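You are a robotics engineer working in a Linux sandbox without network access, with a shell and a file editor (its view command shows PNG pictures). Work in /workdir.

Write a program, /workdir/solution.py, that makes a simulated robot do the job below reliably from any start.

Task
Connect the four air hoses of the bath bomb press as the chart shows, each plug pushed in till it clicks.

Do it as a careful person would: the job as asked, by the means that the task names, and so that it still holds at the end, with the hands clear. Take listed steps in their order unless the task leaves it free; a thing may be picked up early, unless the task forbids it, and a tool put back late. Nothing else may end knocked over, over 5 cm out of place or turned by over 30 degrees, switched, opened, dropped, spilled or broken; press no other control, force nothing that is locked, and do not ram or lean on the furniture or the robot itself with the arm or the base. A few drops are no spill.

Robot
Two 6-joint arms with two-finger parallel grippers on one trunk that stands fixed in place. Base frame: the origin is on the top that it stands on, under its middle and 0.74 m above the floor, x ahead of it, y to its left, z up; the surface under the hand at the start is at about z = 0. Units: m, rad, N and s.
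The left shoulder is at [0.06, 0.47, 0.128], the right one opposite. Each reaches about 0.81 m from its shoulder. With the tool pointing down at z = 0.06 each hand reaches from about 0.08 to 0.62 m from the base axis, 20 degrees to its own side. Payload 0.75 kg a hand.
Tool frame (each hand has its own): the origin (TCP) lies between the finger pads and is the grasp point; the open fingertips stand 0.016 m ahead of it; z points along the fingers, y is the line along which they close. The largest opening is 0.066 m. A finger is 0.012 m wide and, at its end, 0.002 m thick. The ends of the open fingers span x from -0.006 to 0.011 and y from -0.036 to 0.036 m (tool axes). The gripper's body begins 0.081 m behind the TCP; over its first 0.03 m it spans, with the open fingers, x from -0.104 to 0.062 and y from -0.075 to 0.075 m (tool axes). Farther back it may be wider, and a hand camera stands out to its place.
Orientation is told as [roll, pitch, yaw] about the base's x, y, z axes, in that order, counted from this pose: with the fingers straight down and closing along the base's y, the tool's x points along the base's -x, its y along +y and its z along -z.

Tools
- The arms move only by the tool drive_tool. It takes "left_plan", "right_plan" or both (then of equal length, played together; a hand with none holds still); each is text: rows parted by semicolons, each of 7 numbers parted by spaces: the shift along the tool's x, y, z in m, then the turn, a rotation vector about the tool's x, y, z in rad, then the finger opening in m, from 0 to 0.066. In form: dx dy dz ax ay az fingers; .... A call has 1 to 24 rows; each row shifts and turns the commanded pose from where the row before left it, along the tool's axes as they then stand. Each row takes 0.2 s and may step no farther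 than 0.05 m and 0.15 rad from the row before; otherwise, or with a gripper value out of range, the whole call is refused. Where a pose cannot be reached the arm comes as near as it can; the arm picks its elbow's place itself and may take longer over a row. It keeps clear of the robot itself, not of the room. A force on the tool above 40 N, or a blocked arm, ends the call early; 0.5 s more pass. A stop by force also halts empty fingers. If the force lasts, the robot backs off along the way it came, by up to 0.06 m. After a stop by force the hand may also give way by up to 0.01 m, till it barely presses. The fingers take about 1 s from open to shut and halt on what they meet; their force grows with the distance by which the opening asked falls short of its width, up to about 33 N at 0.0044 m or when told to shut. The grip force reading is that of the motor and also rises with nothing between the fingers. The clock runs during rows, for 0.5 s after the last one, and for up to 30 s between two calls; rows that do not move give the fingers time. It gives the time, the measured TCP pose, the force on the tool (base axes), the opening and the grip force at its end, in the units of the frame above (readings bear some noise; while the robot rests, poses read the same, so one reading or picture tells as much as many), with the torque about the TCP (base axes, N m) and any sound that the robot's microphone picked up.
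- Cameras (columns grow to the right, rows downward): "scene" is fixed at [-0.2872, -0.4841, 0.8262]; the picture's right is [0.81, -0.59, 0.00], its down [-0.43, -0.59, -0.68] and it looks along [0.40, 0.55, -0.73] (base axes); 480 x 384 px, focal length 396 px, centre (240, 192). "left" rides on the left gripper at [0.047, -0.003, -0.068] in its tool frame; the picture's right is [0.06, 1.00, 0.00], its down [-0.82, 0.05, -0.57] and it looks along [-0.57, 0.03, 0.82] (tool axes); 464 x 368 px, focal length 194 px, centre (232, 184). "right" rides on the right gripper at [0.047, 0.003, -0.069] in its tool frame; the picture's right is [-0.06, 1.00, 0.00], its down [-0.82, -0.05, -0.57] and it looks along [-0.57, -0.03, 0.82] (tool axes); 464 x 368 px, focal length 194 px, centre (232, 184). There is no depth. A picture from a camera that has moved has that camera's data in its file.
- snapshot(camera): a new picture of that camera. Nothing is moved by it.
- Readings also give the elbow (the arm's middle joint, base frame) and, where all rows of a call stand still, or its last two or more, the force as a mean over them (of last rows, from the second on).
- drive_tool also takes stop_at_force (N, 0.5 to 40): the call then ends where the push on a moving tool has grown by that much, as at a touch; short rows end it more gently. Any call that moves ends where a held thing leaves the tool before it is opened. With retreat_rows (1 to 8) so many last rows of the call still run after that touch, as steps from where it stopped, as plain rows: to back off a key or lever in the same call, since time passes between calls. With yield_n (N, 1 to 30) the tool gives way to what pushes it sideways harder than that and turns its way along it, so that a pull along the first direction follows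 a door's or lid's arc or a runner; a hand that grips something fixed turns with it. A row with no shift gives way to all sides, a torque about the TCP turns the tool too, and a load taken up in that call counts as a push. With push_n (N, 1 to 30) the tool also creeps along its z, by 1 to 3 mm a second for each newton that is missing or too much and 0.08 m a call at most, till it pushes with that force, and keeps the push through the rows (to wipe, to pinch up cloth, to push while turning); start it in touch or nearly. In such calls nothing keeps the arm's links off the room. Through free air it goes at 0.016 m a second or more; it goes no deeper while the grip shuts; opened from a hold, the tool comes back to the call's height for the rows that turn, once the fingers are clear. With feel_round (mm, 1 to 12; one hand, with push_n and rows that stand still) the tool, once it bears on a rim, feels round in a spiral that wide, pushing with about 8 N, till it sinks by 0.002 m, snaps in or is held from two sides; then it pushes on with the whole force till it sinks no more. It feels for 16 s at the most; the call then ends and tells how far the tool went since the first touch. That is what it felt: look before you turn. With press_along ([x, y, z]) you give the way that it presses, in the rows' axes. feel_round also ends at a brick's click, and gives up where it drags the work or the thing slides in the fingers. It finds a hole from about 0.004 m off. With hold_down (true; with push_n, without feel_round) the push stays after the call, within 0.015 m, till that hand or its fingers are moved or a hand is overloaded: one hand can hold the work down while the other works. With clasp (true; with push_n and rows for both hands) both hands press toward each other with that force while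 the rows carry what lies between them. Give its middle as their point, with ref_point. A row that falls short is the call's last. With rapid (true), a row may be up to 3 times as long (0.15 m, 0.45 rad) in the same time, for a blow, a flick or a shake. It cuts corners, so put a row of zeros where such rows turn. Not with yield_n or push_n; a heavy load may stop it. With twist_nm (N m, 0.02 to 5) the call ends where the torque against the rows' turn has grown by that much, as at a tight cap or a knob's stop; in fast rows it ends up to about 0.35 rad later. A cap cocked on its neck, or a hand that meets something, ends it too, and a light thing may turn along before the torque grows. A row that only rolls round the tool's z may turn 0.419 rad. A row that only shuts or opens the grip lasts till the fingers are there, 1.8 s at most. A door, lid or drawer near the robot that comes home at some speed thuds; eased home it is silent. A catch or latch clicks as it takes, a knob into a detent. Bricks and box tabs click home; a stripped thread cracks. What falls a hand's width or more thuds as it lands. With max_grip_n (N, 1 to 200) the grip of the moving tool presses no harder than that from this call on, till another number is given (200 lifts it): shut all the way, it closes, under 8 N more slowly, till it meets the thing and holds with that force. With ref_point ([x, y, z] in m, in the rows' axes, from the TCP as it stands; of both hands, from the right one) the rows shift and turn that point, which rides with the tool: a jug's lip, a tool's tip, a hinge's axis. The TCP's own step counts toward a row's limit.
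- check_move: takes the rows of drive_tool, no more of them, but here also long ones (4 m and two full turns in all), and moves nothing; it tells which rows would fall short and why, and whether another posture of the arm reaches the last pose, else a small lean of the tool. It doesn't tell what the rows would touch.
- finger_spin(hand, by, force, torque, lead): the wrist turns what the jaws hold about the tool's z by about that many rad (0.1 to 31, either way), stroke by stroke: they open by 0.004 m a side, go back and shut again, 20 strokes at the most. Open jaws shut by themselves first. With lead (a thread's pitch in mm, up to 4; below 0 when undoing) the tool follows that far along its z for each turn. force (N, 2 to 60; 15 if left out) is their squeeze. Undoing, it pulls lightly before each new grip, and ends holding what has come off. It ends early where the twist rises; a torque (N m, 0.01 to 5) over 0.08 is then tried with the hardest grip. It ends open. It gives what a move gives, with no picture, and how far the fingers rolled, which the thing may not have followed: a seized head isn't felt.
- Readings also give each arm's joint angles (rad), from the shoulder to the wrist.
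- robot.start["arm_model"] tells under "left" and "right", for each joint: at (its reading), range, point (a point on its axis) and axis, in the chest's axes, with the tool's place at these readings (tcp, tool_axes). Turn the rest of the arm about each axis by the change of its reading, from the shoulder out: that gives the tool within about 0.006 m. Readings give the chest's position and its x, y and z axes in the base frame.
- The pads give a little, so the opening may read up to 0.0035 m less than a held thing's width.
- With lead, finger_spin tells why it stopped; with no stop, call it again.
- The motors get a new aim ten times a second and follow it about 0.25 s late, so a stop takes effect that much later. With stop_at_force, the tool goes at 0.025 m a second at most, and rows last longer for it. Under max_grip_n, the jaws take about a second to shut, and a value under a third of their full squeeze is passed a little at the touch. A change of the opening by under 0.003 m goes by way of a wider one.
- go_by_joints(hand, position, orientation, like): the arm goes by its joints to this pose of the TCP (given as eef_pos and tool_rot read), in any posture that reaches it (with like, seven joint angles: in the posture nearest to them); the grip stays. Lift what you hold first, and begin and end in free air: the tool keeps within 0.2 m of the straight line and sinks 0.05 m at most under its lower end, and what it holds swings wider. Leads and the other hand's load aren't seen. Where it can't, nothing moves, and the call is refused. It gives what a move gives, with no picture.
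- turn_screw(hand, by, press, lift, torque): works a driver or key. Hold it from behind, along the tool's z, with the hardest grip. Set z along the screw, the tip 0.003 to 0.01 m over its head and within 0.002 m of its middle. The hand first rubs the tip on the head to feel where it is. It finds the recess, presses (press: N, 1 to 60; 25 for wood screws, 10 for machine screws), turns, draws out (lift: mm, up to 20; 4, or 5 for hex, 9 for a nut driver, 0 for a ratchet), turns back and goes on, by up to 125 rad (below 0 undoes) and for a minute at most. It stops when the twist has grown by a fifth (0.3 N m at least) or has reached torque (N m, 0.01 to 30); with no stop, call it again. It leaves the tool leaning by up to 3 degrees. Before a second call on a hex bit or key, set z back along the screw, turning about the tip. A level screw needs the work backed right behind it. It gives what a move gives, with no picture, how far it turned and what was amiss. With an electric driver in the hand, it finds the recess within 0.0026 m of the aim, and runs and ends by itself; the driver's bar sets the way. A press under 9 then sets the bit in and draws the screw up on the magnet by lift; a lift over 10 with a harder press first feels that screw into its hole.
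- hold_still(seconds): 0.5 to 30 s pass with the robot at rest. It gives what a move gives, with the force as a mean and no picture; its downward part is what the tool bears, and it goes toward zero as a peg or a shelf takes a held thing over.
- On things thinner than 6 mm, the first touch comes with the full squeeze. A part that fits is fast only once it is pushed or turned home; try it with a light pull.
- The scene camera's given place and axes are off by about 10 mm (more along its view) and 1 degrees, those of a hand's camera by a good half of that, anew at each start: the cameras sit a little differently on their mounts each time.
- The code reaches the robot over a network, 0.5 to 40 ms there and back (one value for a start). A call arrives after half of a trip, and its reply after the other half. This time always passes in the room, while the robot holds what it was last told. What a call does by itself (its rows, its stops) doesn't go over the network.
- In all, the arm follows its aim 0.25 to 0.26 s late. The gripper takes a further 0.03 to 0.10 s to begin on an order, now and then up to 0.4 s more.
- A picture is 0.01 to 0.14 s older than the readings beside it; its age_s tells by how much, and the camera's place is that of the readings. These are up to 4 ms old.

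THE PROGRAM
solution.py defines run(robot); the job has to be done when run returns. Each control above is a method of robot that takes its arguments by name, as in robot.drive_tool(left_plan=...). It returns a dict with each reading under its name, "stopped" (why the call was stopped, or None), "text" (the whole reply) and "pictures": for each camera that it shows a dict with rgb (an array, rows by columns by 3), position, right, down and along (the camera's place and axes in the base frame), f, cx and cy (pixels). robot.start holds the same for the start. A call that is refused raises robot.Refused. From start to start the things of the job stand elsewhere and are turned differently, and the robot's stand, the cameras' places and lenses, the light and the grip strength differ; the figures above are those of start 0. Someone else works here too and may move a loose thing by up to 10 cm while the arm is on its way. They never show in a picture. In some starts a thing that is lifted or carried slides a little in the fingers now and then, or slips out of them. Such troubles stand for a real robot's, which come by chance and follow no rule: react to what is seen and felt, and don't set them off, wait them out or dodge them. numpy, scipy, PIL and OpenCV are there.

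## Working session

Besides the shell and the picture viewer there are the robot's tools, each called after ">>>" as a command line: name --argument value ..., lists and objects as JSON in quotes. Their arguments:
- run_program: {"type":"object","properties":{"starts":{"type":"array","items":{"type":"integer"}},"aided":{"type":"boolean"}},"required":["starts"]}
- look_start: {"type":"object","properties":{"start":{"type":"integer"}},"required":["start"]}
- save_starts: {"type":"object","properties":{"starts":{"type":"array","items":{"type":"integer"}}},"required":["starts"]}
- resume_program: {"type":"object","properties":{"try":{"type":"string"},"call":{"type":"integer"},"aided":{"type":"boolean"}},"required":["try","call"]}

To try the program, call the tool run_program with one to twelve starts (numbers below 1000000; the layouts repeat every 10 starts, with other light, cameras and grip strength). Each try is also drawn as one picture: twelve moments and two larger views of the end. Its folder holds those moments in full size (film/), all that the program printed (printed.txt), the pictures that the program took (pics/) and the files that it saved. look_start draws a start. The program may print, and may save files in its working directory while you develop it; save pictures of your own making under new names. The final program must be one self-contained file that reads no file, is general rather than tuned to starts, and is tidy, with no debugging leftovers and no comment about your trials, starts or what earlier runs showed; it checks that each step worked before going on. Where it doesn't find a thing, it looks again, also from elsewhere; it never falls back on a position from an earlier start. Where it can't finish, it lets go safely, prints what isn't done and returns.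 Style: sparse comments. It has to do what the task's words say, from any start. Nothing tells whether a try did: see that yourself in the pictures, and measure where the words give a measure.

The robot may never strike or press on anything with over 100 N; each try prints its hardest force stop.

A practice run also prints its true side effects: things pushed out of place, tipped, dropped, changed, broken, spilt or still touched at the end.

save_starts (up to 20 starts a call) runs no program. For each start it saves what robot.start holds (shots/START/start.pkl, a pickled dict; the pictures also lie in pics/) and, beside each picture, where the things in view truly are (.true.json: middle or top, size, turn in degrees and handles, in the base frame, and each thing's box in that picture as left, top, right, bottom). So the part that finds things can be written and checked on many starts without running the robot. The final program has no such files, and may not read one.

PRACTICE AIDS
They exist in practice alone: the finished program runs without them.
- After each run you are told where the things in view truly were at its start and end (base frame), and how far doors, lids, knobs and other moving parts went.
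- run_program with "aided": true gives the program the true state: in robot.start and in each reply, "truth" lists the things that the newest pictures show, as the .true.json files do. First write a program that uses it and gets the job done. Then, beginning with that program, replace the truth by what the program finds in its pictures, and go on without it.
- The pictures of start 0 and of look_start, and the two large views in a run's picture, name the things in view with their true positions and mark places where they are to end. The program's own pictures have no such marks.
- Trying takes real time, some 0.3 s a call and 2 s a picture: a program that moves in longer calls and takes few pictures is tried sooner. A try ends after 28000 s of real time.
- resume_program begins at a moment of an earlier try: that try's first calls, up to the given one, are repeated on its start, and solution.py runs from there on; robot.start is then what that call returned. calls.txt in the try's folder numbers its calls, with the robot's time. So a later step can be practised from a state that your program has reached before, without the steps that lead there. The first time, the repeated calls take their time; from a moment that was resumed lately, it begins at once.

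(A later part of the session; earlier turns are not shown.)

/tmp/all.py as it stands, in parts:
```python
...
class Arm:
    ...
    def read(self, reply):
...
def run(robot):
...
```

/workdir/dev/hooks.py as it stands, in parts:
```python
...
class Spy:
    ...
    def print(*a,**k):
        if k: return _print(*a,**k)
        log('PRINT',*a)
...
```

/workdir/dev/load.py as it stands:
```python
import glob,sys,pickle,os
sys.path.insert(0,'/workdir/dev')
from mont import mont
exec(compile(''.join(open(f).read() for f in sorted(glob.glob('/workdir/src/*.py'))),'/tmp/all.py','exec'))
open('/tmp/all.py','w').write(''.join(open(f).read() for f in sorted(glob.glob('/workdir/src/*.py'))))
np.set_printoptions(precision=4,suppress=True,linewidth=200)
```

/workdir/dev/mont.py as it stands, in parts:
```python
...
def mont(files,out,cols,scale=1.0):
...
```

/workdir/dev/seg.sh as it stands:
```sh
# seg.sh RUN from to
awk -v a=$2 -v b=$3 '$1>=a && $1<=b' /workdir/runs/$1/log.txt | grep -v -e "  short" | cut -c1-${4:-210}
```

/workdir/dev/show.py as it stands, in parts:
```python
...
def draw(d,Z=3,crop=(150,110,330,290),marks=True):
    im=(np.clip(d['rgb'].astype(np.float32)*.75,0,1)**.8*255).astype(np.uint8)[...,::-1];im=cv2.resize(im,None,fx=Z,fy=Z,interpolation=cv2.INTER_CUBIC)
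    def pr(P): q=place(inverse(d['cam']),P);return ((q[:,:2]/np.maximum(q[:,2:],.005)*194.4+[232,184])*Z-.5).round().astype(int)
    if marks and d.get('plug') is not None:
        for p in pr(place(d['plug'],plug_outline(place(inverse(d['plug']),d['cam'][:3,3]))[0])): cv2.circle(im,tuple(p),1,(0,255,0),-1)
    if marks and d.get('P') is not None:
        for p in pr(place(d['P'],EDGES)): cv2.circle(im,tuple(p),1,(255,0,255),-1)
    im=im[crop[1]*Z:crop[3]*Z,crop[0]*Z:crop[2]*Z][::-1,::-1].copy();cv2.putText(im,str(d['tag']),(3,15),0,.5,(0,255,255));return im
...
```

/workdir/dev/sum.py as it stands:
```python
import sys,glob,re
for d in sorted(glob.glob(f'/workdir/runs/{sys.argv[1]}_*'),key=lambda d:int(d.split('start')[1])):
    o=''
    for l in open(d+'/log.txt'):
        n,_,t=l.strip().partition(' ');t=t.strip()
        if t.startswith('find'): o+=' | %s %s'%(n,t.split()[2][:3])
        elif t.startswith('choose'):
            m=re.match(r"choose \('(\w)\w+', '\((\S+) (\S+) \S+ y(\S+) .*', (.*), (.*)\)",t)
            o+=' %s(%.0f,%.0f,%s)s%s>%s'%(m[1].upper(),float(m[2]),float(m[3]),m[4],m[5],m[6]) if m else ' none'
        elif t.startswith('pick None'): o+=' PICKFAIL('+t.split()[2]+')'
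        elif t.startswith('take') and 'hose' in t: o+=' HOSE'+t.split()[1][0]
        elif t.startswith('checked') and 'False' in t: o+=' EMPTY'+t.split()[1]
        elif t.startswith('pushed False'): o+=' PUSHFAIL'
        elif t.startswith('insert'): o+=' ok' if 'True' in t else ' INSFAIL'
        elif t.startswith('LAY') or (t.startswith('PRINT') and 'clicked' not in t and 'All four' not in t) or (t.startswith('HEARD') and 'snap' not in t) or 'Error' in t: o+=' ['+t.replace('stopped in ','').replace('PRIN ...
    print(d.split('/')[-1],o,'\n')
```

```bash
cd /workdir; python3 dev/sum.py 019
```

```text
019_start20  | 35 red R(148,129,82)s-10>7 ok | 74 red R(108,132,82)s0>4 ok | 106 bla L(117,36,90)s20>1 ok | 155 bla none [LAY ASIDE] HOSEl | 203 bla L(142,81,128)s10>0 ok | 237 yel none [LAY ASIDE] HOSEl [yellow stuck: row 9 (left hand): the force on the tool passed its limit at 40 N (the readings are from after t] | 259 yel L(195,21,90)s-20>3 ok | 292 yel R(141,-90,-158)s-30>2 PUSHFAIL ok | 347 blu R(45,-273,-173)s0>6 ok | 380 blu R(50,-315,-165)s10>5 ok 

019_start21  | 35 bla L(224,123,98)s-10>1 ok | 67 bla L(172,153,82)s0>0 ok | 98 yel none [LAY ASIDE] HOSEr | 122 yel L(202,22,90)s0>3 ok | 157 yel L(166,51,112)s-30>2 ok | 195 red R(99,-52,98)s0>7 ok | 230 red R(58,-60,98)s10>4 ok | 263 blu R(126,-88,105)s0>6 ok | 297 blu R(54,-94,120)s-10>5 ok 

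019_start22  | 35 bla L(189,58,112)s-20>1 ok | 71 bla L(146,46,98)s-20>0 ok | 105 yel L(240,16,82)s-10>3 ok | 137 yel L(146,98,90)s-20>2 ok | 167 red R(111,-62,68)s0>7 ok | 202 red none [LAY ASIDE] HOSEl | 269 red R(147,-42,68)s-10>4 ok | 301 blu R(93,-310,-173)s20>6 ok | 345 blu none [LAY ASIDE] HOSEr | 372 blu R(122,-278,-142)s-10>5 ok 

019_start23  | 35 bla L(201,228,98)s0>1 ok | 67 bla L(160,222,90)s-10>0 ok | 100 blu R(102,-226,150)s-10>6 [blue plug for ram UP: the plug sits badly in the fingers] EMPTY6 | 127 blu R(75,-267,180)s0>5 ok | 161 blu R(70,-201,-158)s0>6 ok | 194 yel R(176,69,120)s-30>3 ok | 229 yel L(152,44,90)s-10>2 ok | 262 red R(190,135,150)s-10>7 [red plug for ram DOWN: row 8 (right hand): the force on the tool passed its limit at 40 N (the readings are fr] EMPTY7 | 292 red R(68,148,105)s10>4 ok | 328 red R(189,130,135)s-20>7 ok 

019_start24  | 35 bla L(219,94,75)s0>1 ok | 66 bla L(177,108,68)s0>0 ok | 99 yel R(243,-20,82)s-10>3 ok | 133 yel L(202,14,60)s-10>2 ok | 169 red R(106,-56,90)s-20>7 ok | 200 red R(69,-58,90)s10>4 ok | 236 blu R(108,-201,120)s-30>6 [blue plug for ram UP: the plug sits badly in the fingers] EMPTY6 | 261 blu R(104,-202,98)s-20>6 ok | 293 blu none [LAY ASIDE] HOSEr | 329 blu R(130,-300,-158)s0>5 ok 

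019_start25  | 35 bla L(183,92,60)s0>1 ok | 65 bla L(147,117,45)s0>0 ok | 97 yel R(243,-120,98)s-20>3 ok | 131 yel R(196,-117,90)s-10>2 ok | 162 red R(96,-84,82)s-10>7 ok | 193 red R(54,-81,82)s10>4 ok | 227 blu R(94,-244,-105)s-10>6 ok | 259 blu R(144,-250,-128)s0>5 ok 

019_start26  | 35 bla L(196,156,75)s0>1 ok | 70 bla L(154,174,60)s0>0 ok | 106 yel L(252,63,38)s-10>3 ok | 137 yel L(249,117,23)s-10>2 ok | 169 blu R(99,-256,165)s0>6 ok | 207 blu R(81,-300,-142)s-10>5 ok | 245 red R(117,220,120)s-20>7 ok | 299 red L(212,-78,-135)s20>4 ok 

019_start27  | 35 bla L(171,184,82)s0>1 ok | 66 bla L(130,189,82)s0>0 ok | 101 yel L(240,42,120)s-20>3 ok | 136 yel L(194,32,105)s-20>2 ok | 171 red R(114,87,82)s-10>7 [red plug for ram DOWN: row 11 (right hand): the held thing left the tool; the commanded pose is now the measur] EMPTY7 | 199 red R(156,58,60)s0>7 ok | 236 red R(74,88,82)s-10>4 ok | 278 blu R(78,-231,172)s0>6 ok | 316 blu R(68,-274,-150)s0>5 ok 

019_start28  | 35 red R(102,56,90)s20>7 ok | 78 red none [LAY ASIDE] | 132 red L(218,14,82)s0>4 ok | 167 blu none [LAY ASIDE] HOSEr | 189 blu R(104,-184,150)s20>6 ok | 224 blu R(54,-262,-173)s0>5 ok | 259 yel L(236,188,60)s0>3 ok | 290 yel L(200,204,68)s0>2 ok | 324 bla L(147,162,90)s-10>1 ok | 355 bla L(92,150,75)s0>0 ok 

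019_start29  | 35 bla L(206,166,105)s-10>1 ok | 67 bla L(142,190,75)s0>0 ok | 100 yel L(231,22,90)s-20>3 ok | 132 yel L(208,78,30)s-20>2 ok | 169 blu R(117,-244,172)s-10>6 ok | 200 blu R(93,-291,-142)s0>5 ok | 237 red R(108,68,82)s20>7 [red plug for ram DOWN: row 15 (right hand): the force on the tool passed its limit at 45 N (the readings are f] EMPTY7 | 265 red R(106,78,98)s30>7 [HEARD pop] [red plug for ram DOWN: row 18 (right hand): the force on the tool passed its limit at 204 N (the readings are ] [HEARD thud] EMPTY7 | 329 red R(108,-48,105)s-10>7 ok | 395 red [red stuck: no loose plug was seen] | 430 red [red stuck: no loose plug was seen] | 466 red [red stuck: no loose plug was seen] | 502 red [red stuck: no loose plug was seen] EMPTY2 EMPTY4 | 550 yel none [LAY ASIDE] none [yellow stuck: no plug is within reach] | 566 yel none [LAY ASIDE] none [yellow stuck: no plug is within reach] | 573 yel none [LAY ASIDE] none [yellow stuck: no plug is within reach] | 593 yel none [LAY ASIDE] none [yellow stuck: no plug is within reach] | 609 yel none [LAY ASIDE] none [yellow stuck: no plug is within reach] | 619 yel none [LAY ASIDE] none [yellow stuck: no plug is within reach] | 638 yel none [LAY ASIDE] HOSEl PICKFAIL(0.0296) | 686 red [red stuck: no loose plug was seen] | 722 red [red stuck: no loose plug was seen] | 757 red [red stuck: no loose plug was seen] | 793 red [red stuck: no loose plug was seen] | 829 red [red stuck: no loose plug was seen] | 864 red [red stuck: no loose plug was seen] | 900 red [red stuck: no loose plug was seen] EMPTY2 EMPTY4 | 928 yel none [LAY ASIDE] none [yellow stuck: no plug is within reach] | 950 yel none [LAY ASIDE] none [yellow stuck: no plug is within reach] | 966 yel none [LAY ASIDE] none [yellow stuck: no plug is within reach] [yellow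 stuck: the arm fell short] | 993 yel none [LAY ASIDE] none [yellow stuck: no plug is within reach] | 1009 yel none [LAY ASIDE] none [yellow stuck: no plug is within reach] | 1016 yel none [LAY ASIDE] none [yellow stuck: no plug is within reach] | 1053 red [red stuck: no loose plug was seen] | 1089 red [red stuck: no loose plug was seen] | 1125 red [red stuck: no loose plug was seen] | 1160 red [red stuck: no loose plug was seen] | 1196 red none [LAY ASIDE] PICKFAIL(0.0296) | 1243 red [red stuck: no loose plug was seen] | 1278 red [red stuck: no loose plug was seen] EMPTY2 EMPTY4 [Not done: yellow plug in regulator OUT, red plug in valve A] 
```

```bash
cd /workdir; bash dev/seg.sh 019_start29 237 300 190| grep -v -e bear -e '  fit'; bash dev/seg.sh 019_start23 262 285 190| grep -v -e bear -e creep -e '  fit';  bash dev/seg.sh 019_start20 237 256 190| grep -v -e bear -e '  fit'; python3 - <<'EOF'
exec(open('/workdir/dev/show.py').read().split("if __name__")[0])
def sel(run,lo,hi,n):
    D=pickle.load(open(f'/workdir/runs/{run}/shots.pkl','rb'))
    I=[i for i,d in enumerate(D) if lo<=int(d['tag'].split()[0])<=hi];print([(i,D[i]['tag']) for i in I]);return [draw(dict(D[i],tag=f"{run[-2:]} {i} {D[i]['tag']}"),1,(0,0,464,368),False) for i in [I[k] for k in n]]
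mont(sel('019_start29',237,300,[0,3,5,8,9,-1])+sel('019_start23',262,292,[0,3,-1])+sel('019_start20',237,259,[0,-2,-1]),'/workdir/dev/a.png',4)
EOF
```

```text
237 find #44 red ['1.00(66.0 70.5 7.4 y82 p0.0)', '1.00(108.0 67.5 7.4 y82 p0.0)'] [(64, 74, 7, 85, 90), (105, 71, 8, -97, 90)]
243 choose ('right', '(108.0 67.5 7.4 y82 p0.0)', 20, 7)
243 take right (108.0 67.5 7.4 y82 p0.0) 20 32 plug 4.5
245   room 1.23 [-6.  0.] 33.8
247     creep [ 0.1 -4.1 -6.4 -1.3 -0.2  0.3] [ 0.4 -2.  -4.9]
250     creep [-1.1 -0.6  0.4 -0.2  0.2 -0.3] [0.9 1.8 2.5]
252     creep [-0.9  0.4 -1.   0.2 -0.   0.1] [0.6 1.  6.2]
253 pick (x-1.4 y-0.0 z15.6 tilt32.3 yaw-0.0) 0.0135 [-0.7  0.8  4.4]
254 STOPPED stopped in row 15 (right hand): the force on the tool passed its limit at 45 N (the readings are from after the stop); the commanded pose is now the measured one
254 PRINT red plug for ram DOWN: stopped in row 15 (right hand): the force on the tool passed its limit at 45 N (the readings are from after the stop); the commanded pose is now the measured
256     creep [ 0.6  1.5 -0.   0.2  0.2  0. ] [-1.8  2.5  7. ]
256 set down (108.9 63.3 20.9 y102 p32.0) 0.0138
261 checked 7 False
265 find #49 red ['1.00(66.0 69.0 7.4 y82 p0.0)', '0.91(106.5 78.0 7.4 y98 p0.0)'] [(63, 74, 8, 85, 90), (103, 81, 8, -85, 90)]
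295 choose ('right', '(106.5 78.0 7.4 y98 p0.0)', 30, 7)
295 take right (106.5 78.0 7.4 y98 p0.0) 30 32 plug 6.2
298   room 0.49 [0. 0.] 39.7
300     creep [-0.6 -1.8 -4.4 -0.6  0.2  0.3] [-2.2 -4.1 -2.1]
262 find #50 red ['1.00(69.0 150.0 7.4 y120 p0.0)', '0.96(190.5 135.0 7.4 y150 p0.0)'] [(71, 148, 8, 120, 90), (189, 133, 8, -25, 90)]
265 choose ('right', '(190.5 135.0 7.4 y150 p0.0)', -10, 7)
265 take right (190.5 135.0 7.4 y150 p0.0) -10 25 plug 4.8
267   room 0.01 [0. 0.] 33.4
277 pick (x4.3 y0.0 z14.6 tilt24.9 yaw0.0) 0.0136 [2.2 2.5 4.4]
278 STOPPED stopped in row 8 (right hand): the force on the tool passed its limit at 40 N (the readings are from after the stop); the commanded pose is now the measured one
278 PRINT red plug for ram DOWN: stopped in row 8 (right hand): the force on the tool passed its limit at 40 N (the readings are from after the stop); the commanded pose is now the measured 
280 set down (192.3 133.5 20.8 y140 p25.0) 0.0136
285 checked 7 False
237 find #37 yellow ['0.90(201.0 -0.0 7.4 y82 p0.0)', '0.87(183.0 7.5 7.4 y98 p0.0)'] [(185, 9, 7, -82, 90), (202, 2, 7, 87, 90)]
237 choose None
237 LAY ASIDE
243 take left (189.7 -89.3 3.0 y79 p-0.0) 0 0 hose 3.3
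245   room 0.00 [0.  1.3] 17.5
249     creep [ 0.4  1.4 -5.1  0.7  0.1  0.2] [  3.6 -15.5   0.1]
251     creep [ 1.  -0.5  4.  -0.3 -0.1 -0.2] [-1.4  8.4  9.2]
253 pick (x3.2 y-0.2 z17.4 tilt-0.2 yaw0.2) 0.0046 [ 0.5  5.1 13.6]
254 STOPPED stopped in row 9 (left hand): the force on the tool passed its limit at 40 N (the readings are from after the stop); the commanded pose is now the measured one
254 PRINT yellow stuck: stopped in row 9 (left hand): the force on the tool passed its limit at 40 N (the readings are from after the stop); the commanded pose is now the measured one
[(44, '237 look_down'), (45, '245 pick_plug'), (46, '248 pick_plug'), (47, '251 pick_plug'), (48, '261 look_down'), (49, '265 look_down'), (50, '298 pick_plug')]Traceback (most recent call last):
  File "<stdin>", line 5, in <module>
  File "<stdin>", line 4, in sel
IndexError: list index out of range
```

View /workdir/dev/a.png

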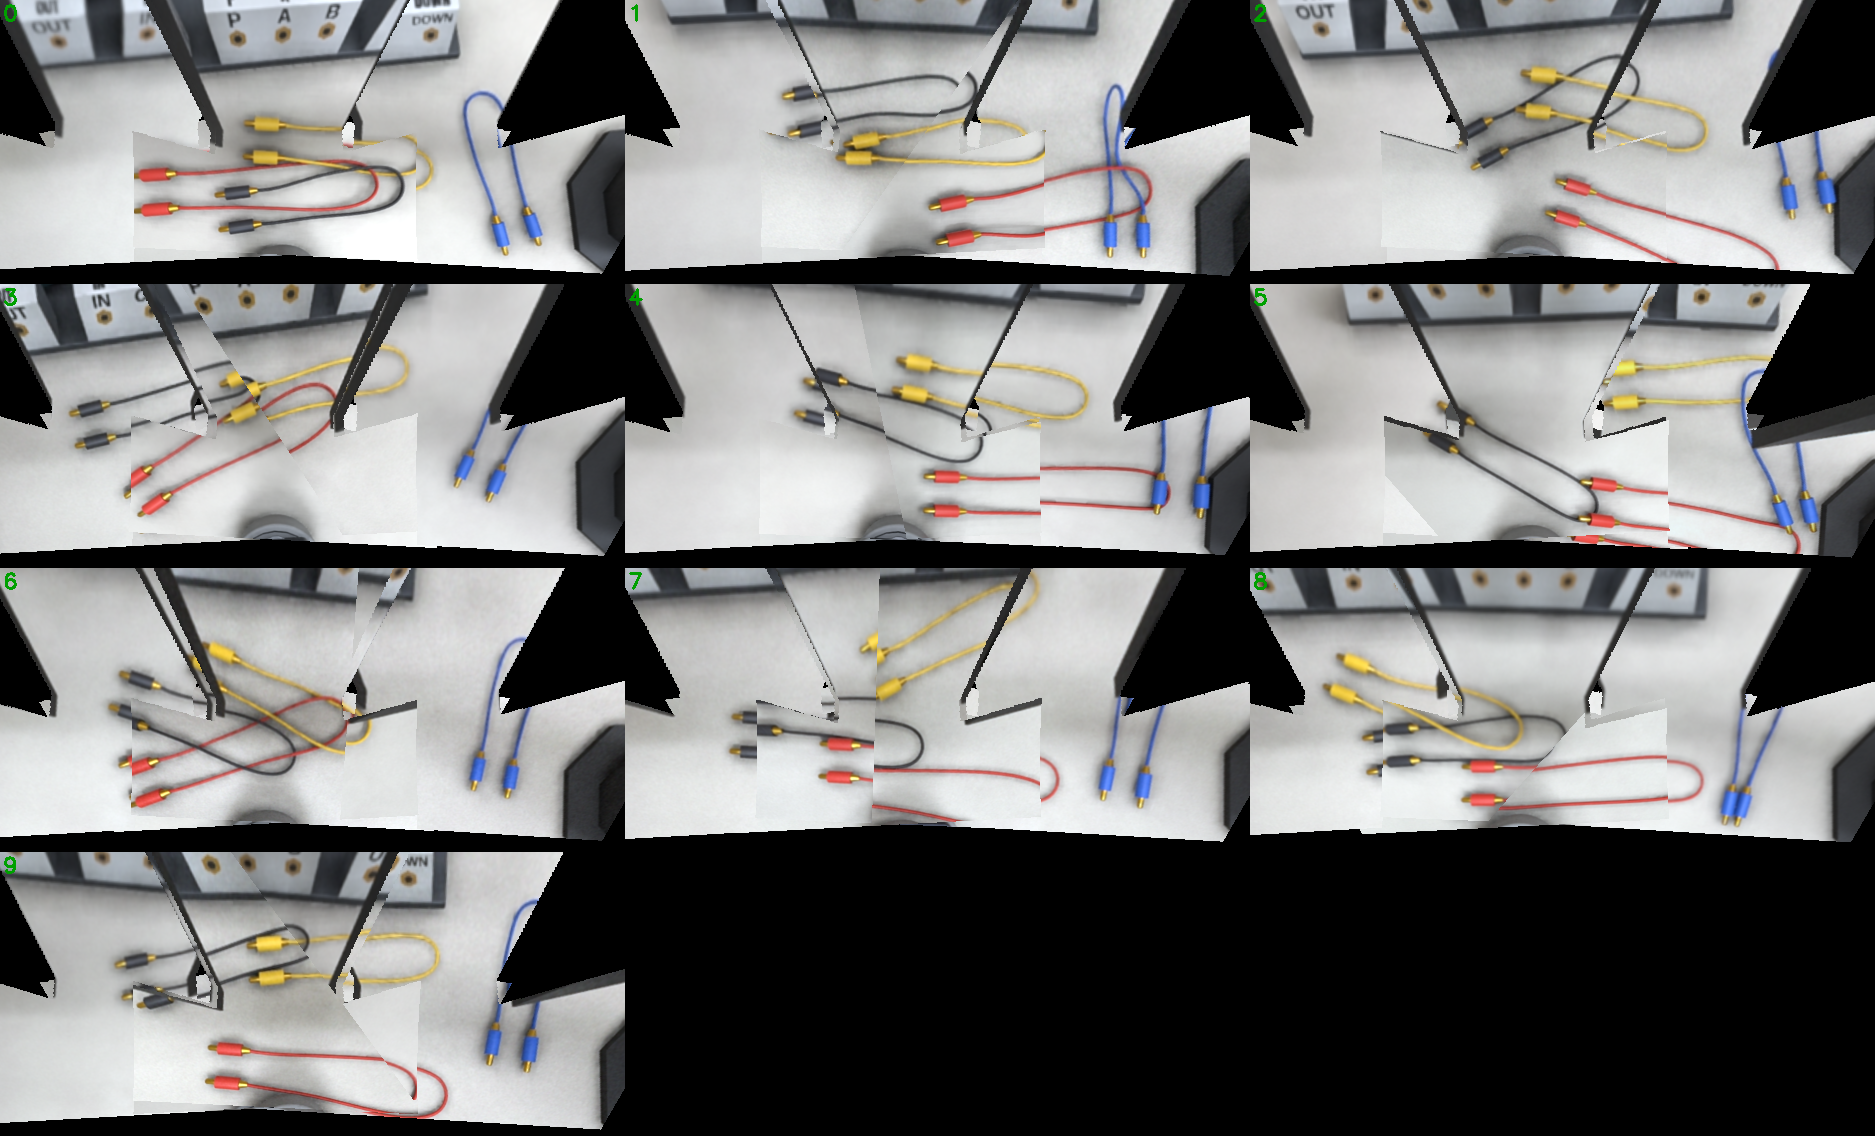

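```bash
cd /workdir && wc -l src/*.py dev/*.py && cat src/a_base.py src/b_see.py
```

```text
  162 src/a_base.py
  236 src/b_see.py
  204 src/c_plug.py
  158 src/d_arm.py
  522 src/e_job.py
   34 dev/common.py
   27 dev/exp.py
    5 dev/fake.py
   67 dev/fingers.py
   49 dev/fit1.py
   71 dev/fit2.py
   54 dev/geo.py
   66 dev/hooks.py
   12 dev/k.py
   37 dev/lib0.py
    6 dev/load.py
   36 dev/lr.py
   12 dev/mont.py
   14 dev/show.py
   16 dev/sum.py
    5 dev/t.py
 1793 total
"""Connects the four air hoses of the bath bomb press, guided by the hand cameras."""
import itertools
from collections import namedtuple
from contextlib import suppress

import cv2
import numpy as np
from scipy.ndimage import map_coordinates
from scipy.spatial.transform import Rotation

DEG = np.pi / 180
HANDS = ("left", "right")

# Press frame: origin on the table under the port faces, x into the faces, y to the left.
PORT_NAMES = ("compressor OUT", "regulator IN", "regulator OUT", "valve P", "valve A", "valve B",
              "ram UP", "ram DOWN")
PORTS = np.array([[0, y, 0.0455] for y in (0.225, 0.135, 0.085, 0.005, -0.040, -0.085, -0.165, -0.220)])
BLOCKS = ((0.256, 0.194), (0.159, 0.061), (0.029, -0.109), (-0.141, -0.244))
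BLOCK_FOOT, BLOCK_TOP = 0.0155, 0.072
HOLE_R, NUT_R = 0.0038, 0.0080
CHART = {"black": (0, 1), "yellow": (2, 3), "red": (4, 7), "blue": (5, 6)}

# Plug frame: origin in the middle of the barrel, x toward the tip.
BARREL_R, BARREL_END = 0.0074, 0.014
NIPPLE_R, TIP = 0.0035, 0.026
CONE_R, TAIL_R, TAIL = 0.0049, 0.0028, -0.024
HOSE_R, HOME_DEPTH = 0.003, TIP - BARREL_END

# Outline of a shut finger as its hand's camera sees it, in the tool frame.
FINGER = np.array([[0.0161, 0.0177, -0.020], [0.0092, 0.0002, 0.0165],
                   [-0.0008, -0.0001, 0.0158], [-0.0176, 0.0046, -0.030]])
OPEN = 0.066


def unit(v):
    v = np.asarray(v, float)
    return v / np.maximum(np.linalg.norm(v, axis=-1, keepdims=True), 1e-12)


def turn(vector):
    return cv2.Rodrigues(np.asarray(vector, float))[0]


def turn_vector(rot):
    return Rotation.from_matrix(rot).as_rotvec()


def frame(rot=None, at=(0, 0, 0)):
    m = np.eye(4)
    if rot is not None:
        m[:3, :3] = rot
    m[:3, 3] = at
    return m


def nudge(six):
    return frame(turn(six[3:]), six[:3])


def inverse(m):
    return frame(m[:3, :3].T, -m[:3, :3].T @ m[:3, 3])


def place(m, points):
    return np.asarray(points, float) @ m[:3, :3].T + m[:3, 3]


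def shifted(m, by):
    return frame(m[:3, :3], m[:3, 3] + by)


def swung(m, degrees):
    return m @ frame(turn([0, 0, degrees * DEG]))


def distance(a, b):
    return np.linalg.norm(a[:3, 3] - b[:3, 3])


def difference(a, b):
    return np.r_[a[:3, 3] - b[:3, 3], turn_vector(a[:3, :3] @ b[:3, :3].T)]


def squared_up(rot):
    u, _, v = np.linalg.svd(rot)
    return u @ v


def tool_rot(roll, pitch, yaw):
    return Rotation.from_euler("xyz", [roll, pitch, yaw]).as_matrix() * [-1, 1, -1]


def tool_pose(at, yaw, tilt):
    """Fingers down, then raised by tilt toward the heading yaw (degrees)."""
    return frame(tool_rot(0, -tilt * DEG, yaw * DEG), at)


def heading(pose):
    return np.arctan2(-pose[0, 1], pose[1, 1])


def wrapped(angle):
    return (angle + np.pi) % (2 * np.pi) - np.pi


def axis_frame(at, axis):
    x = unit(axis)
    y = unit(np.cross([1e-6, 0, 1], x))
    return frame(np.c_[x, y, np.cross(x, y)], at)


def robust_fit(residuals, x, spread, mean=0.0, steps=4, scale=1.0):
    """Gauss-Newton with Cauchy weights and a Gaussian prior on x."""
    x, spread = np.array(x, float), np.asarray(spread, float)
    for _ in range(steps):
        r = residuals(x)
        jac = np.array([residuals(x + d) - r for d in np.eye(len(x)) * 1e-6]).T / 1e-6
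        w = 1 / (1 + (r / scale) ** 2)
        x -= np.linalg.solve(jac.T @ (jac * w[:, None]) + np.diag(spread ** -2),
                             jac.T @ (w * r) + (x - mean) / spread ** 2)
    return x


class Chain:
    """Kinematics of one arm."""
    JOINTS = [0, 1, 3, 4, 5, 6]

    def __init__(self, start, hand):
        model, chest = start["arm_model"][hand], np.array(start["chest position"])
        self.at = np.array(model["at"])[self.JOINTS]
        self.points = np.array(model["point"])[self.JOINTS] + chest
        self.axes = unit(np.array(model["axis"])[self.JOINTS])
        self.limits = np.array(model["range"])[self.JOINTS]
        self.tool = frame(squared_up(np.array(model["tool_axes"]).T), model["tcp"] + chest)

    def links(self, q):
        rot, at, axes, points = np.eye(3), np.zeros(3), [], []
        for axis, point, angle in zip(self.axes, self.points, q - self.at):
            axes.append(rot @ axis)
            points.append(rot @ point + at)
            rot = rot @ turn(axis * angle)
            at = points[-1] - rot @ point
        return frame(rot, at) @ self.tool, np.array(axes), np.array(points)

    def pose(self, q):
        return self.links(q)[0]

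    def jacobian(self, q):
        pose, axes, points = self.links(q)
        return pose, np.vstack([np.cross(axes, pose[:3, 3] - points).T, axes.T])

    def solve(self, goal, q):
        """Joint angles near q that reach the goal, or None."""
        q = np.array(q, float)
        for _ in range(40):
            pose, jac = self.jacobian(q)
            miss = difference(goal, pose)
            if np.abs(miss).max() < 1e-5:
                return q
            step = np.linalg.solve(jac.T @ jac + 1e-5 * np.eye(6), jac.T @ miss)
            q += step * min(1, 0.4 / np.abs(step).max())
        return None


def sample(image, pixels):
    return map_coordinates(image, [pixels[..., 1], pixels[..., 0]], order=1, mode="nearest")


class Shot:
    """A hand camera's picture, white-balanced, with the arm's state."""

    def __init__(self, arm, picture, q, gap):
        self.arm, self.q, self.gap = arm, q, gap
        self.focal = picture["f"]
        self.centre = np.array([picture["cx"], picture["cy"]]) - 0.5
        rgb = picture["rgb"].astype(np.float32)
        flat = cv2.GaussianBlur(rgb, (0, 0), 2)[::4, ::4].reshape(-1, 3)
        bright = flat[flat.sum(1) > 0.6 * np.percentile(flat.sum(1), 95)]
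        self.rgb = cv2.GaussianBlur(rgb / np.median(bright, axis=0), (0, 0), 0.7)
        self.grey = self.rgb.mean(2)
        self.size = np.array(self.grey.shape[::-1])
        self.clutter = clutter(self)
        self.hide_fingers()

    def tool(self):
        return self.arm.true_pose(self.q)

    def camera(self):
        return self.tool() @ self.arm.mount

    def project(self, camera, points):
        p = (points - camera[:3, 3]) @ camera[:3, :3]
        return np.where(p[..., 2:] > 0.005, p[..., :2] / np.maximum(p[..., 2:], 0.005), 50) * self.focal + self.centre

    def rays(self, camera, pixels):
        flat = (np.asarray(pixels, float) - self.centre) / self.focal
        return unit(np.concatenate([flat, np.ones_like(flat[..., :1])], -1) @ camera[:3, :3].T)

    def hide_fingers(self):
        self.hidden = np.zeros(self.grey.shape, np.uint8)
        bulge = [[0.032, 0.060, -0.035], [0.020, 0.028, -0.022]]
        for side in (1, -1):
            outline = (np.vstack([bulge, FINGER]) + [0, self.gap / 2, 0]) * [1, side, 1]
            px = self.project(self.arm.mount, outline)
            top = px[-1] + 9 * (px[-1] - px[-2])
            edge = self.centre[0] + side * 2000
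            polygon = np.vstack([[edge, px[0, 1]], px, top, [edge, top[1]]])
            cv2.fillPoly(self.hidden, [polygon.round().astype(np.int32)], 1)
        self.hidden = cv2.dilate(self.hidden, np.ones((3, 3), np.uint8))

    def shows(self, pixels, despite_fingers=False):
        inside = ((pixels > 1) & (pixels < self.size - 2)).all(-1)
        at = np.clip(pixels.round().astype(int), 0, self.size - 1)
        return inside & (despite_fingers | (self.hidden[at[..., 1], at[..., 0]] == 0))

    def values(self, image, points, unseen):
        px = self.project(self.camera(), points)
        return np.where(self.shows(px), sample(image, px), unseen)

    def normals(self, camera, points, along, outward):
        px = self.project(camera, points)
        tangent = unit(self.project(camera, points + 1e-4 * along) - px)
        normal = tangent[:, ::-1] * [1, -1]
        side = ((self.project(camera, points + 1e-4 * outward) - px) * normal).sum(1)
        return px, normal * np.where(side < 0, -1, 1)[:, None]

    def find_edges(self, image, pixels, normals, reach, least, despite_fingers=False):
        """Steepest rise of the image along each normal: whether there is one, and where."""
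        steps = np.arange(-reach - 1, reach + 1.01, 0.25)
        line = pixels[:, None] + normals[:, None] * steps[:, None]
        profile = sample(image, line)
        rise = profile[:, 8:] - profile[:, :-8]
        shown = self.shows(line, despite_fingers)
        rise = np.where(shown[:, 8:] & shown[:, :-8], rise, -9)
        best = (rise * (1 - 0.3 * (steps[4:-4] / reach) ** 2)).argmax(1)
        rows, near = np.arange(len(pixels)), np.clip(best[:, None] + np.arange(-3, 4), 0, rise.shape[1] - 1)
        peak, around = rise[rows, best], rise[rows[:, None], near]
        weight = np.maximum(around - 0.8 * peak[:, None], 0) + 1e-9
        offset = (weight * steps[near + 4]).sum(1) / weight.sum(1)
        found = (peak > least) & (around.min(1) > -9) & (np.abs(offset) < reach - 0.3)
        return found, pixels + normals * offset[:, None]


def finger_samples(gap):
    points, along, outward = [], [], []
    for side, (k, count) in itertools.product((1, -1), enumerate((14, 5, 14))):
        a, b = (FINGER[k:k + 2] + [0, gap / 2, 0]) * [1, side, 1]
        for t in np.linspace(0.12, 0.88, count):
            points.append(a + t * (b - a))
            along.append(b - a)
            outward.append([1, 0, 0] if k == 0 else [0, -side, 0])
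    return np.array(points), np.array(along), np.array(outward, float)


def fit_mount(shots, told):
    """The camera's true place on its hand, from the outline of the fingers; None if not seen."""
    shot = shots[0]
    grey = np.mean([np.minimum(s.grey, 0.8) for s in shots], axis=0)
    soft = cv2.GaussianBlur(grey, (0, 0), 1.5)
    points, along, outward = finger_samples(shot.gap)
    normals = shot.normals(told, points, along, outward)[1]
    side = np.arange(-0.014, 0.0141, 0.001)
    grid = np.array(list(itertools.product(side, side, np.arange(-0.018, 0.0181, 0.002))))
    px = shot.project(np.eye(4), place(inverse(told), points)[None] - grid[:, None])
    score = (sample(soft, px + 3 * normals) - sample(soft, px - 3 * normals)).mean(1)
    x = np.r_[grid[score.argmax()], 0, 0, 0]
    for reach in (5, 3, 2):
        px, normals = shot.normals(told @ nudge(x), points, along, outward)
        found, seen = shot.find_edges(grey, px, normals, reach, 0.08, True)
        x = robust_fit(lambda v: ((shot.project(told @ nudge(v), points) - seen) * normals).sum(1)[found] / 0.4,
                       x, [0.005] * 3 + [0.007] * 3, scale=reach)
    return told @ nudge(x) if found.mean() > 0.6 else None


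def press_samples():
    """Points on the press's edges, with the edge's way, its bright side and its port (or -1)."""
    rows = []
    for left, right in BLOCKS:
        for y in np.arange(right + 0.005, left - 0.004, 0.006):
            rows.append([0, y, BLOCK_FOOT, 0, 1, 0, 0, 0, 1, -1])
        for (y, side), z in itertools.product(((left, -1), (right, 1)), np.arange(0.021, 0.063, 0.008)):
            if abs(y) < 0.24:
                rows.append([0, y, z, 0, 0, 1, 0, side, 0, -1])
    for k, port in enumerate(PORTS):
        for angle in np.arange(6) * 60 * DEG:
            out, along = np.array([[0, np.cos(angle), np.sin(angle)], [0, -np.sin(angle), np.cos(angle)]])
            for slide in (-0.002, 0.002):
                rows.append([*(port + NUT_R * out + slide * along), *along, *out, k])
    rows = np.array(rows)
    return rows[:, :3], rows[:, 3:6], rows[:, 6:9], rows[:, 9].astype(int)


EDGES, EDGE_WAY, EDGE_BRIGHT, EDGE_PORT = press_samples()


def press_edges(shot, camera, reach):
    """Finds the press's edges near where a camera at this place in the press frame expects them."""
    px, normals = shot.normals(camera, EDGES, EDGE_WAY, EDGE_BRIGHT)
    view = camera[:3, 3] - EDGES
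    facing = (unit(view)[:, 0] < -0.4) & (np.linalg.norm(view, axis=1) < 0.36) & shot.shows(px)
    found, seen = shot.find_edges(shot.rgb[..., 2], px, normals, reach, 0.07)
    inner = shot.rgb[..., 0] - shot.rgb[..., 2]
    found &= facing & ((EDGE_PORT < 0) | (sample(inner, seen - 1.2 * normals) > 0.07))
    return np.flatnonzero(found), seen[found], normals[found], facing


def edge_misses(shot, camera, edges):
    index, seen, normals, _ = edges
    return ((shot.project(camera, EDGES[index]) - seen) * normals).sum(1)


def find_nuts(shot):
    """Pixels of the ports' brass nuts: small brass blobs, darker in the middle, on a bright ground."""
    red, green, blue = shot.rgb.transpose(2, 0, 1)
    brass = ((red - blue) / (3 * shot.grey + 0.2) > 0.075) & (green > 0.55 * red) & (shot.hidden == 0)
    nuts = []
    for outline in cv2.findContours(brass.astype(np.uint8), cv2.RETR_EXTERNAL, cv2.CHAIN_APPROX_NONE)[0]:
        m = cv2.moments(outline)
        if m["m00"] < 20 or m["m00"] < 0.85 * cv2.contourArea(cv2.convexHull(outline)):
            continue
        middle = np.array([m["m10"], m["m01"]]) / m["m00"]
        spokes = outline[:, 0] - middle
        ring = sample(red, middle + 0.7 * spokes)
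        if sample(red, middle[None])[0] < 0.8 * np.percentile(ring, 25) and \
                np.median(sample(blue, middle + 1.4 * spokes)) > 0.35:
            nuts.append(middle)
    return np.array(nuts).reshape(-1, 2)


def press_frame(x, y, yaw):
    return frame(turn([0, 0, yaw]), [x, y, 0])


def match_nuts(shot):
    """Tells which port each nut is: (port numbers, pixels, press x, y and yaw), or None."""
    nuts, camera = find_nuts(shot), shot.camera()
    rays = shot.rays(camera, nuts)
    nuts, rays = nuts[rays[:, 2] < -0.1], rays[rays[:, 2] < -0.1]
    spots = (camera[:3, 3] + rays * (PORTS[0, 2] - camera[2, 3]) / rays[:, 2:])[:, :2]
    spread = np.r_[0.1, 0.2, 0.2, [0.006] * 3, [0.05] * 3]
    tried, results = set(), []
    for (a, b), (i, j) in itertools.product(itertools.permutations(range(len(nuts)), 2),
                                            itertools.combinations(range(len(PORTS)), 2)):
        way = (spots[a] - spots[b]) / (PORTS[i, 1] - PORTS[j, 1])
        if not 0.65 < np.linalg.norm(way) < 1.5 or unit(way)[1] < 0.6:
            continue
        gaps = np.linalg.norm(spots[a] + np.outer(PORTS[:, 1] - PORTS[i, 1], way) - spots[:, None], axis=2)
        pairs = tuple((n, gaps[n].argmin()) for n in range(len(nuts)) if gaps[n].min() < 0.016)
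        if len({p for _, p in pairs}) < max(3, len(pairs)) or pairs in tried:
            continue
        tried.add(pairs)
        seen, ports = nuts[[n for n, _ in pairs]], [p for _, p in pairs]
        guess = np.r_[spots[a] - PORTS[i, 1] * unit(way), np.arctan2(-way[0], way[1]), np.zeros(6)]

        def local(v):
            return inverse(press_frame(*v[:3])) @ camera @ nudge(v[3:])

        def misses(v):
            return (shot.project(local(v), PORTS[ports]) - seen).ravel() / 0.6

        x = robust_fit(misses, guess, spread, np.r_[guess[:2], np.zeros(7)], steps=6, scale=30)
        cost = (misses(x) ** 2).sum() + ((x / spread)[2:] ** 2).sum()
        edges = press_edges(shot, local(x), 5)
        support = (EDGE_PORT[edges[0]] < 0).sum() / max((edges[3] & (EDGE_PORT < 0)).sum(), 1)
        results.append((12 * len(ports) - cost + 20 * support, ports, seen, x[:3]))
    results.sort(key=lambda r: -r[0])
    rivals = [r for r in results[1:] if np.linalg.norm(r[3][:2] - results[0][3][:2]) > 0.03]
    if not results or results[0][0] < 30 or (rivals and rivals[0][0] > results[0][0] - 8):
        return None
    return results[0][1:]


def calibrate(arms, shots, matches, press):
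    """Fits the joints' zero errors and the press's place to the pictures; gives the press's frame."""
    each = np.r_[np.array([1.2, 0.7, 0.7, 3, 2, 4]) * DEG, [0.0007] * 3, [0.005] * 3]
    spread = np.r_[np.tile(each, len(arms)), 0.1, 0.1, 0.2]
    x = np.r_[np.concatenate([a.offsets for a in arms]), press[:2, 3], np.arctan2(press[1, 0], press[0, 0])]
    mean = np.r_[np.zeros(len(x) - 3), x[-3:]]

    def cameras(v):
        for k, arm in enumerate(arms):
            arm.offsets = v[12 * k:12 * k + 12].copy()
        back = inverse(press_frame(*v[-3:]))
        return [back @ s.camera() for s in shots]

    def nut_misses(v):
        return np.concatenate([(s.project(c, PORTS[m[0]]) - m[1]).ravel()
                               for s, c, m in zip(shots, cameras(v), matches) if m]) / 0.7

    if any(matches):
        x = robust_fit(nut_misses, x, spread, mean, scale=50)
        x = robust_fit(nut_misses, x, spread, mean, scale=3)
    for reach in (5, 3, 2):
        edges = [press_edges(s, c, reach) for s, c in zip(shots, cameras(x))]
        x = robust_fit(lambda v: np.concatenate([edge_misses(*view) for view in zip(shots, cameras(v), edges)]),
                       x, spread, mean, steps=3, scale=reach / 3)
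    cameras(x)
    return press_frame(*x[-3:])
```

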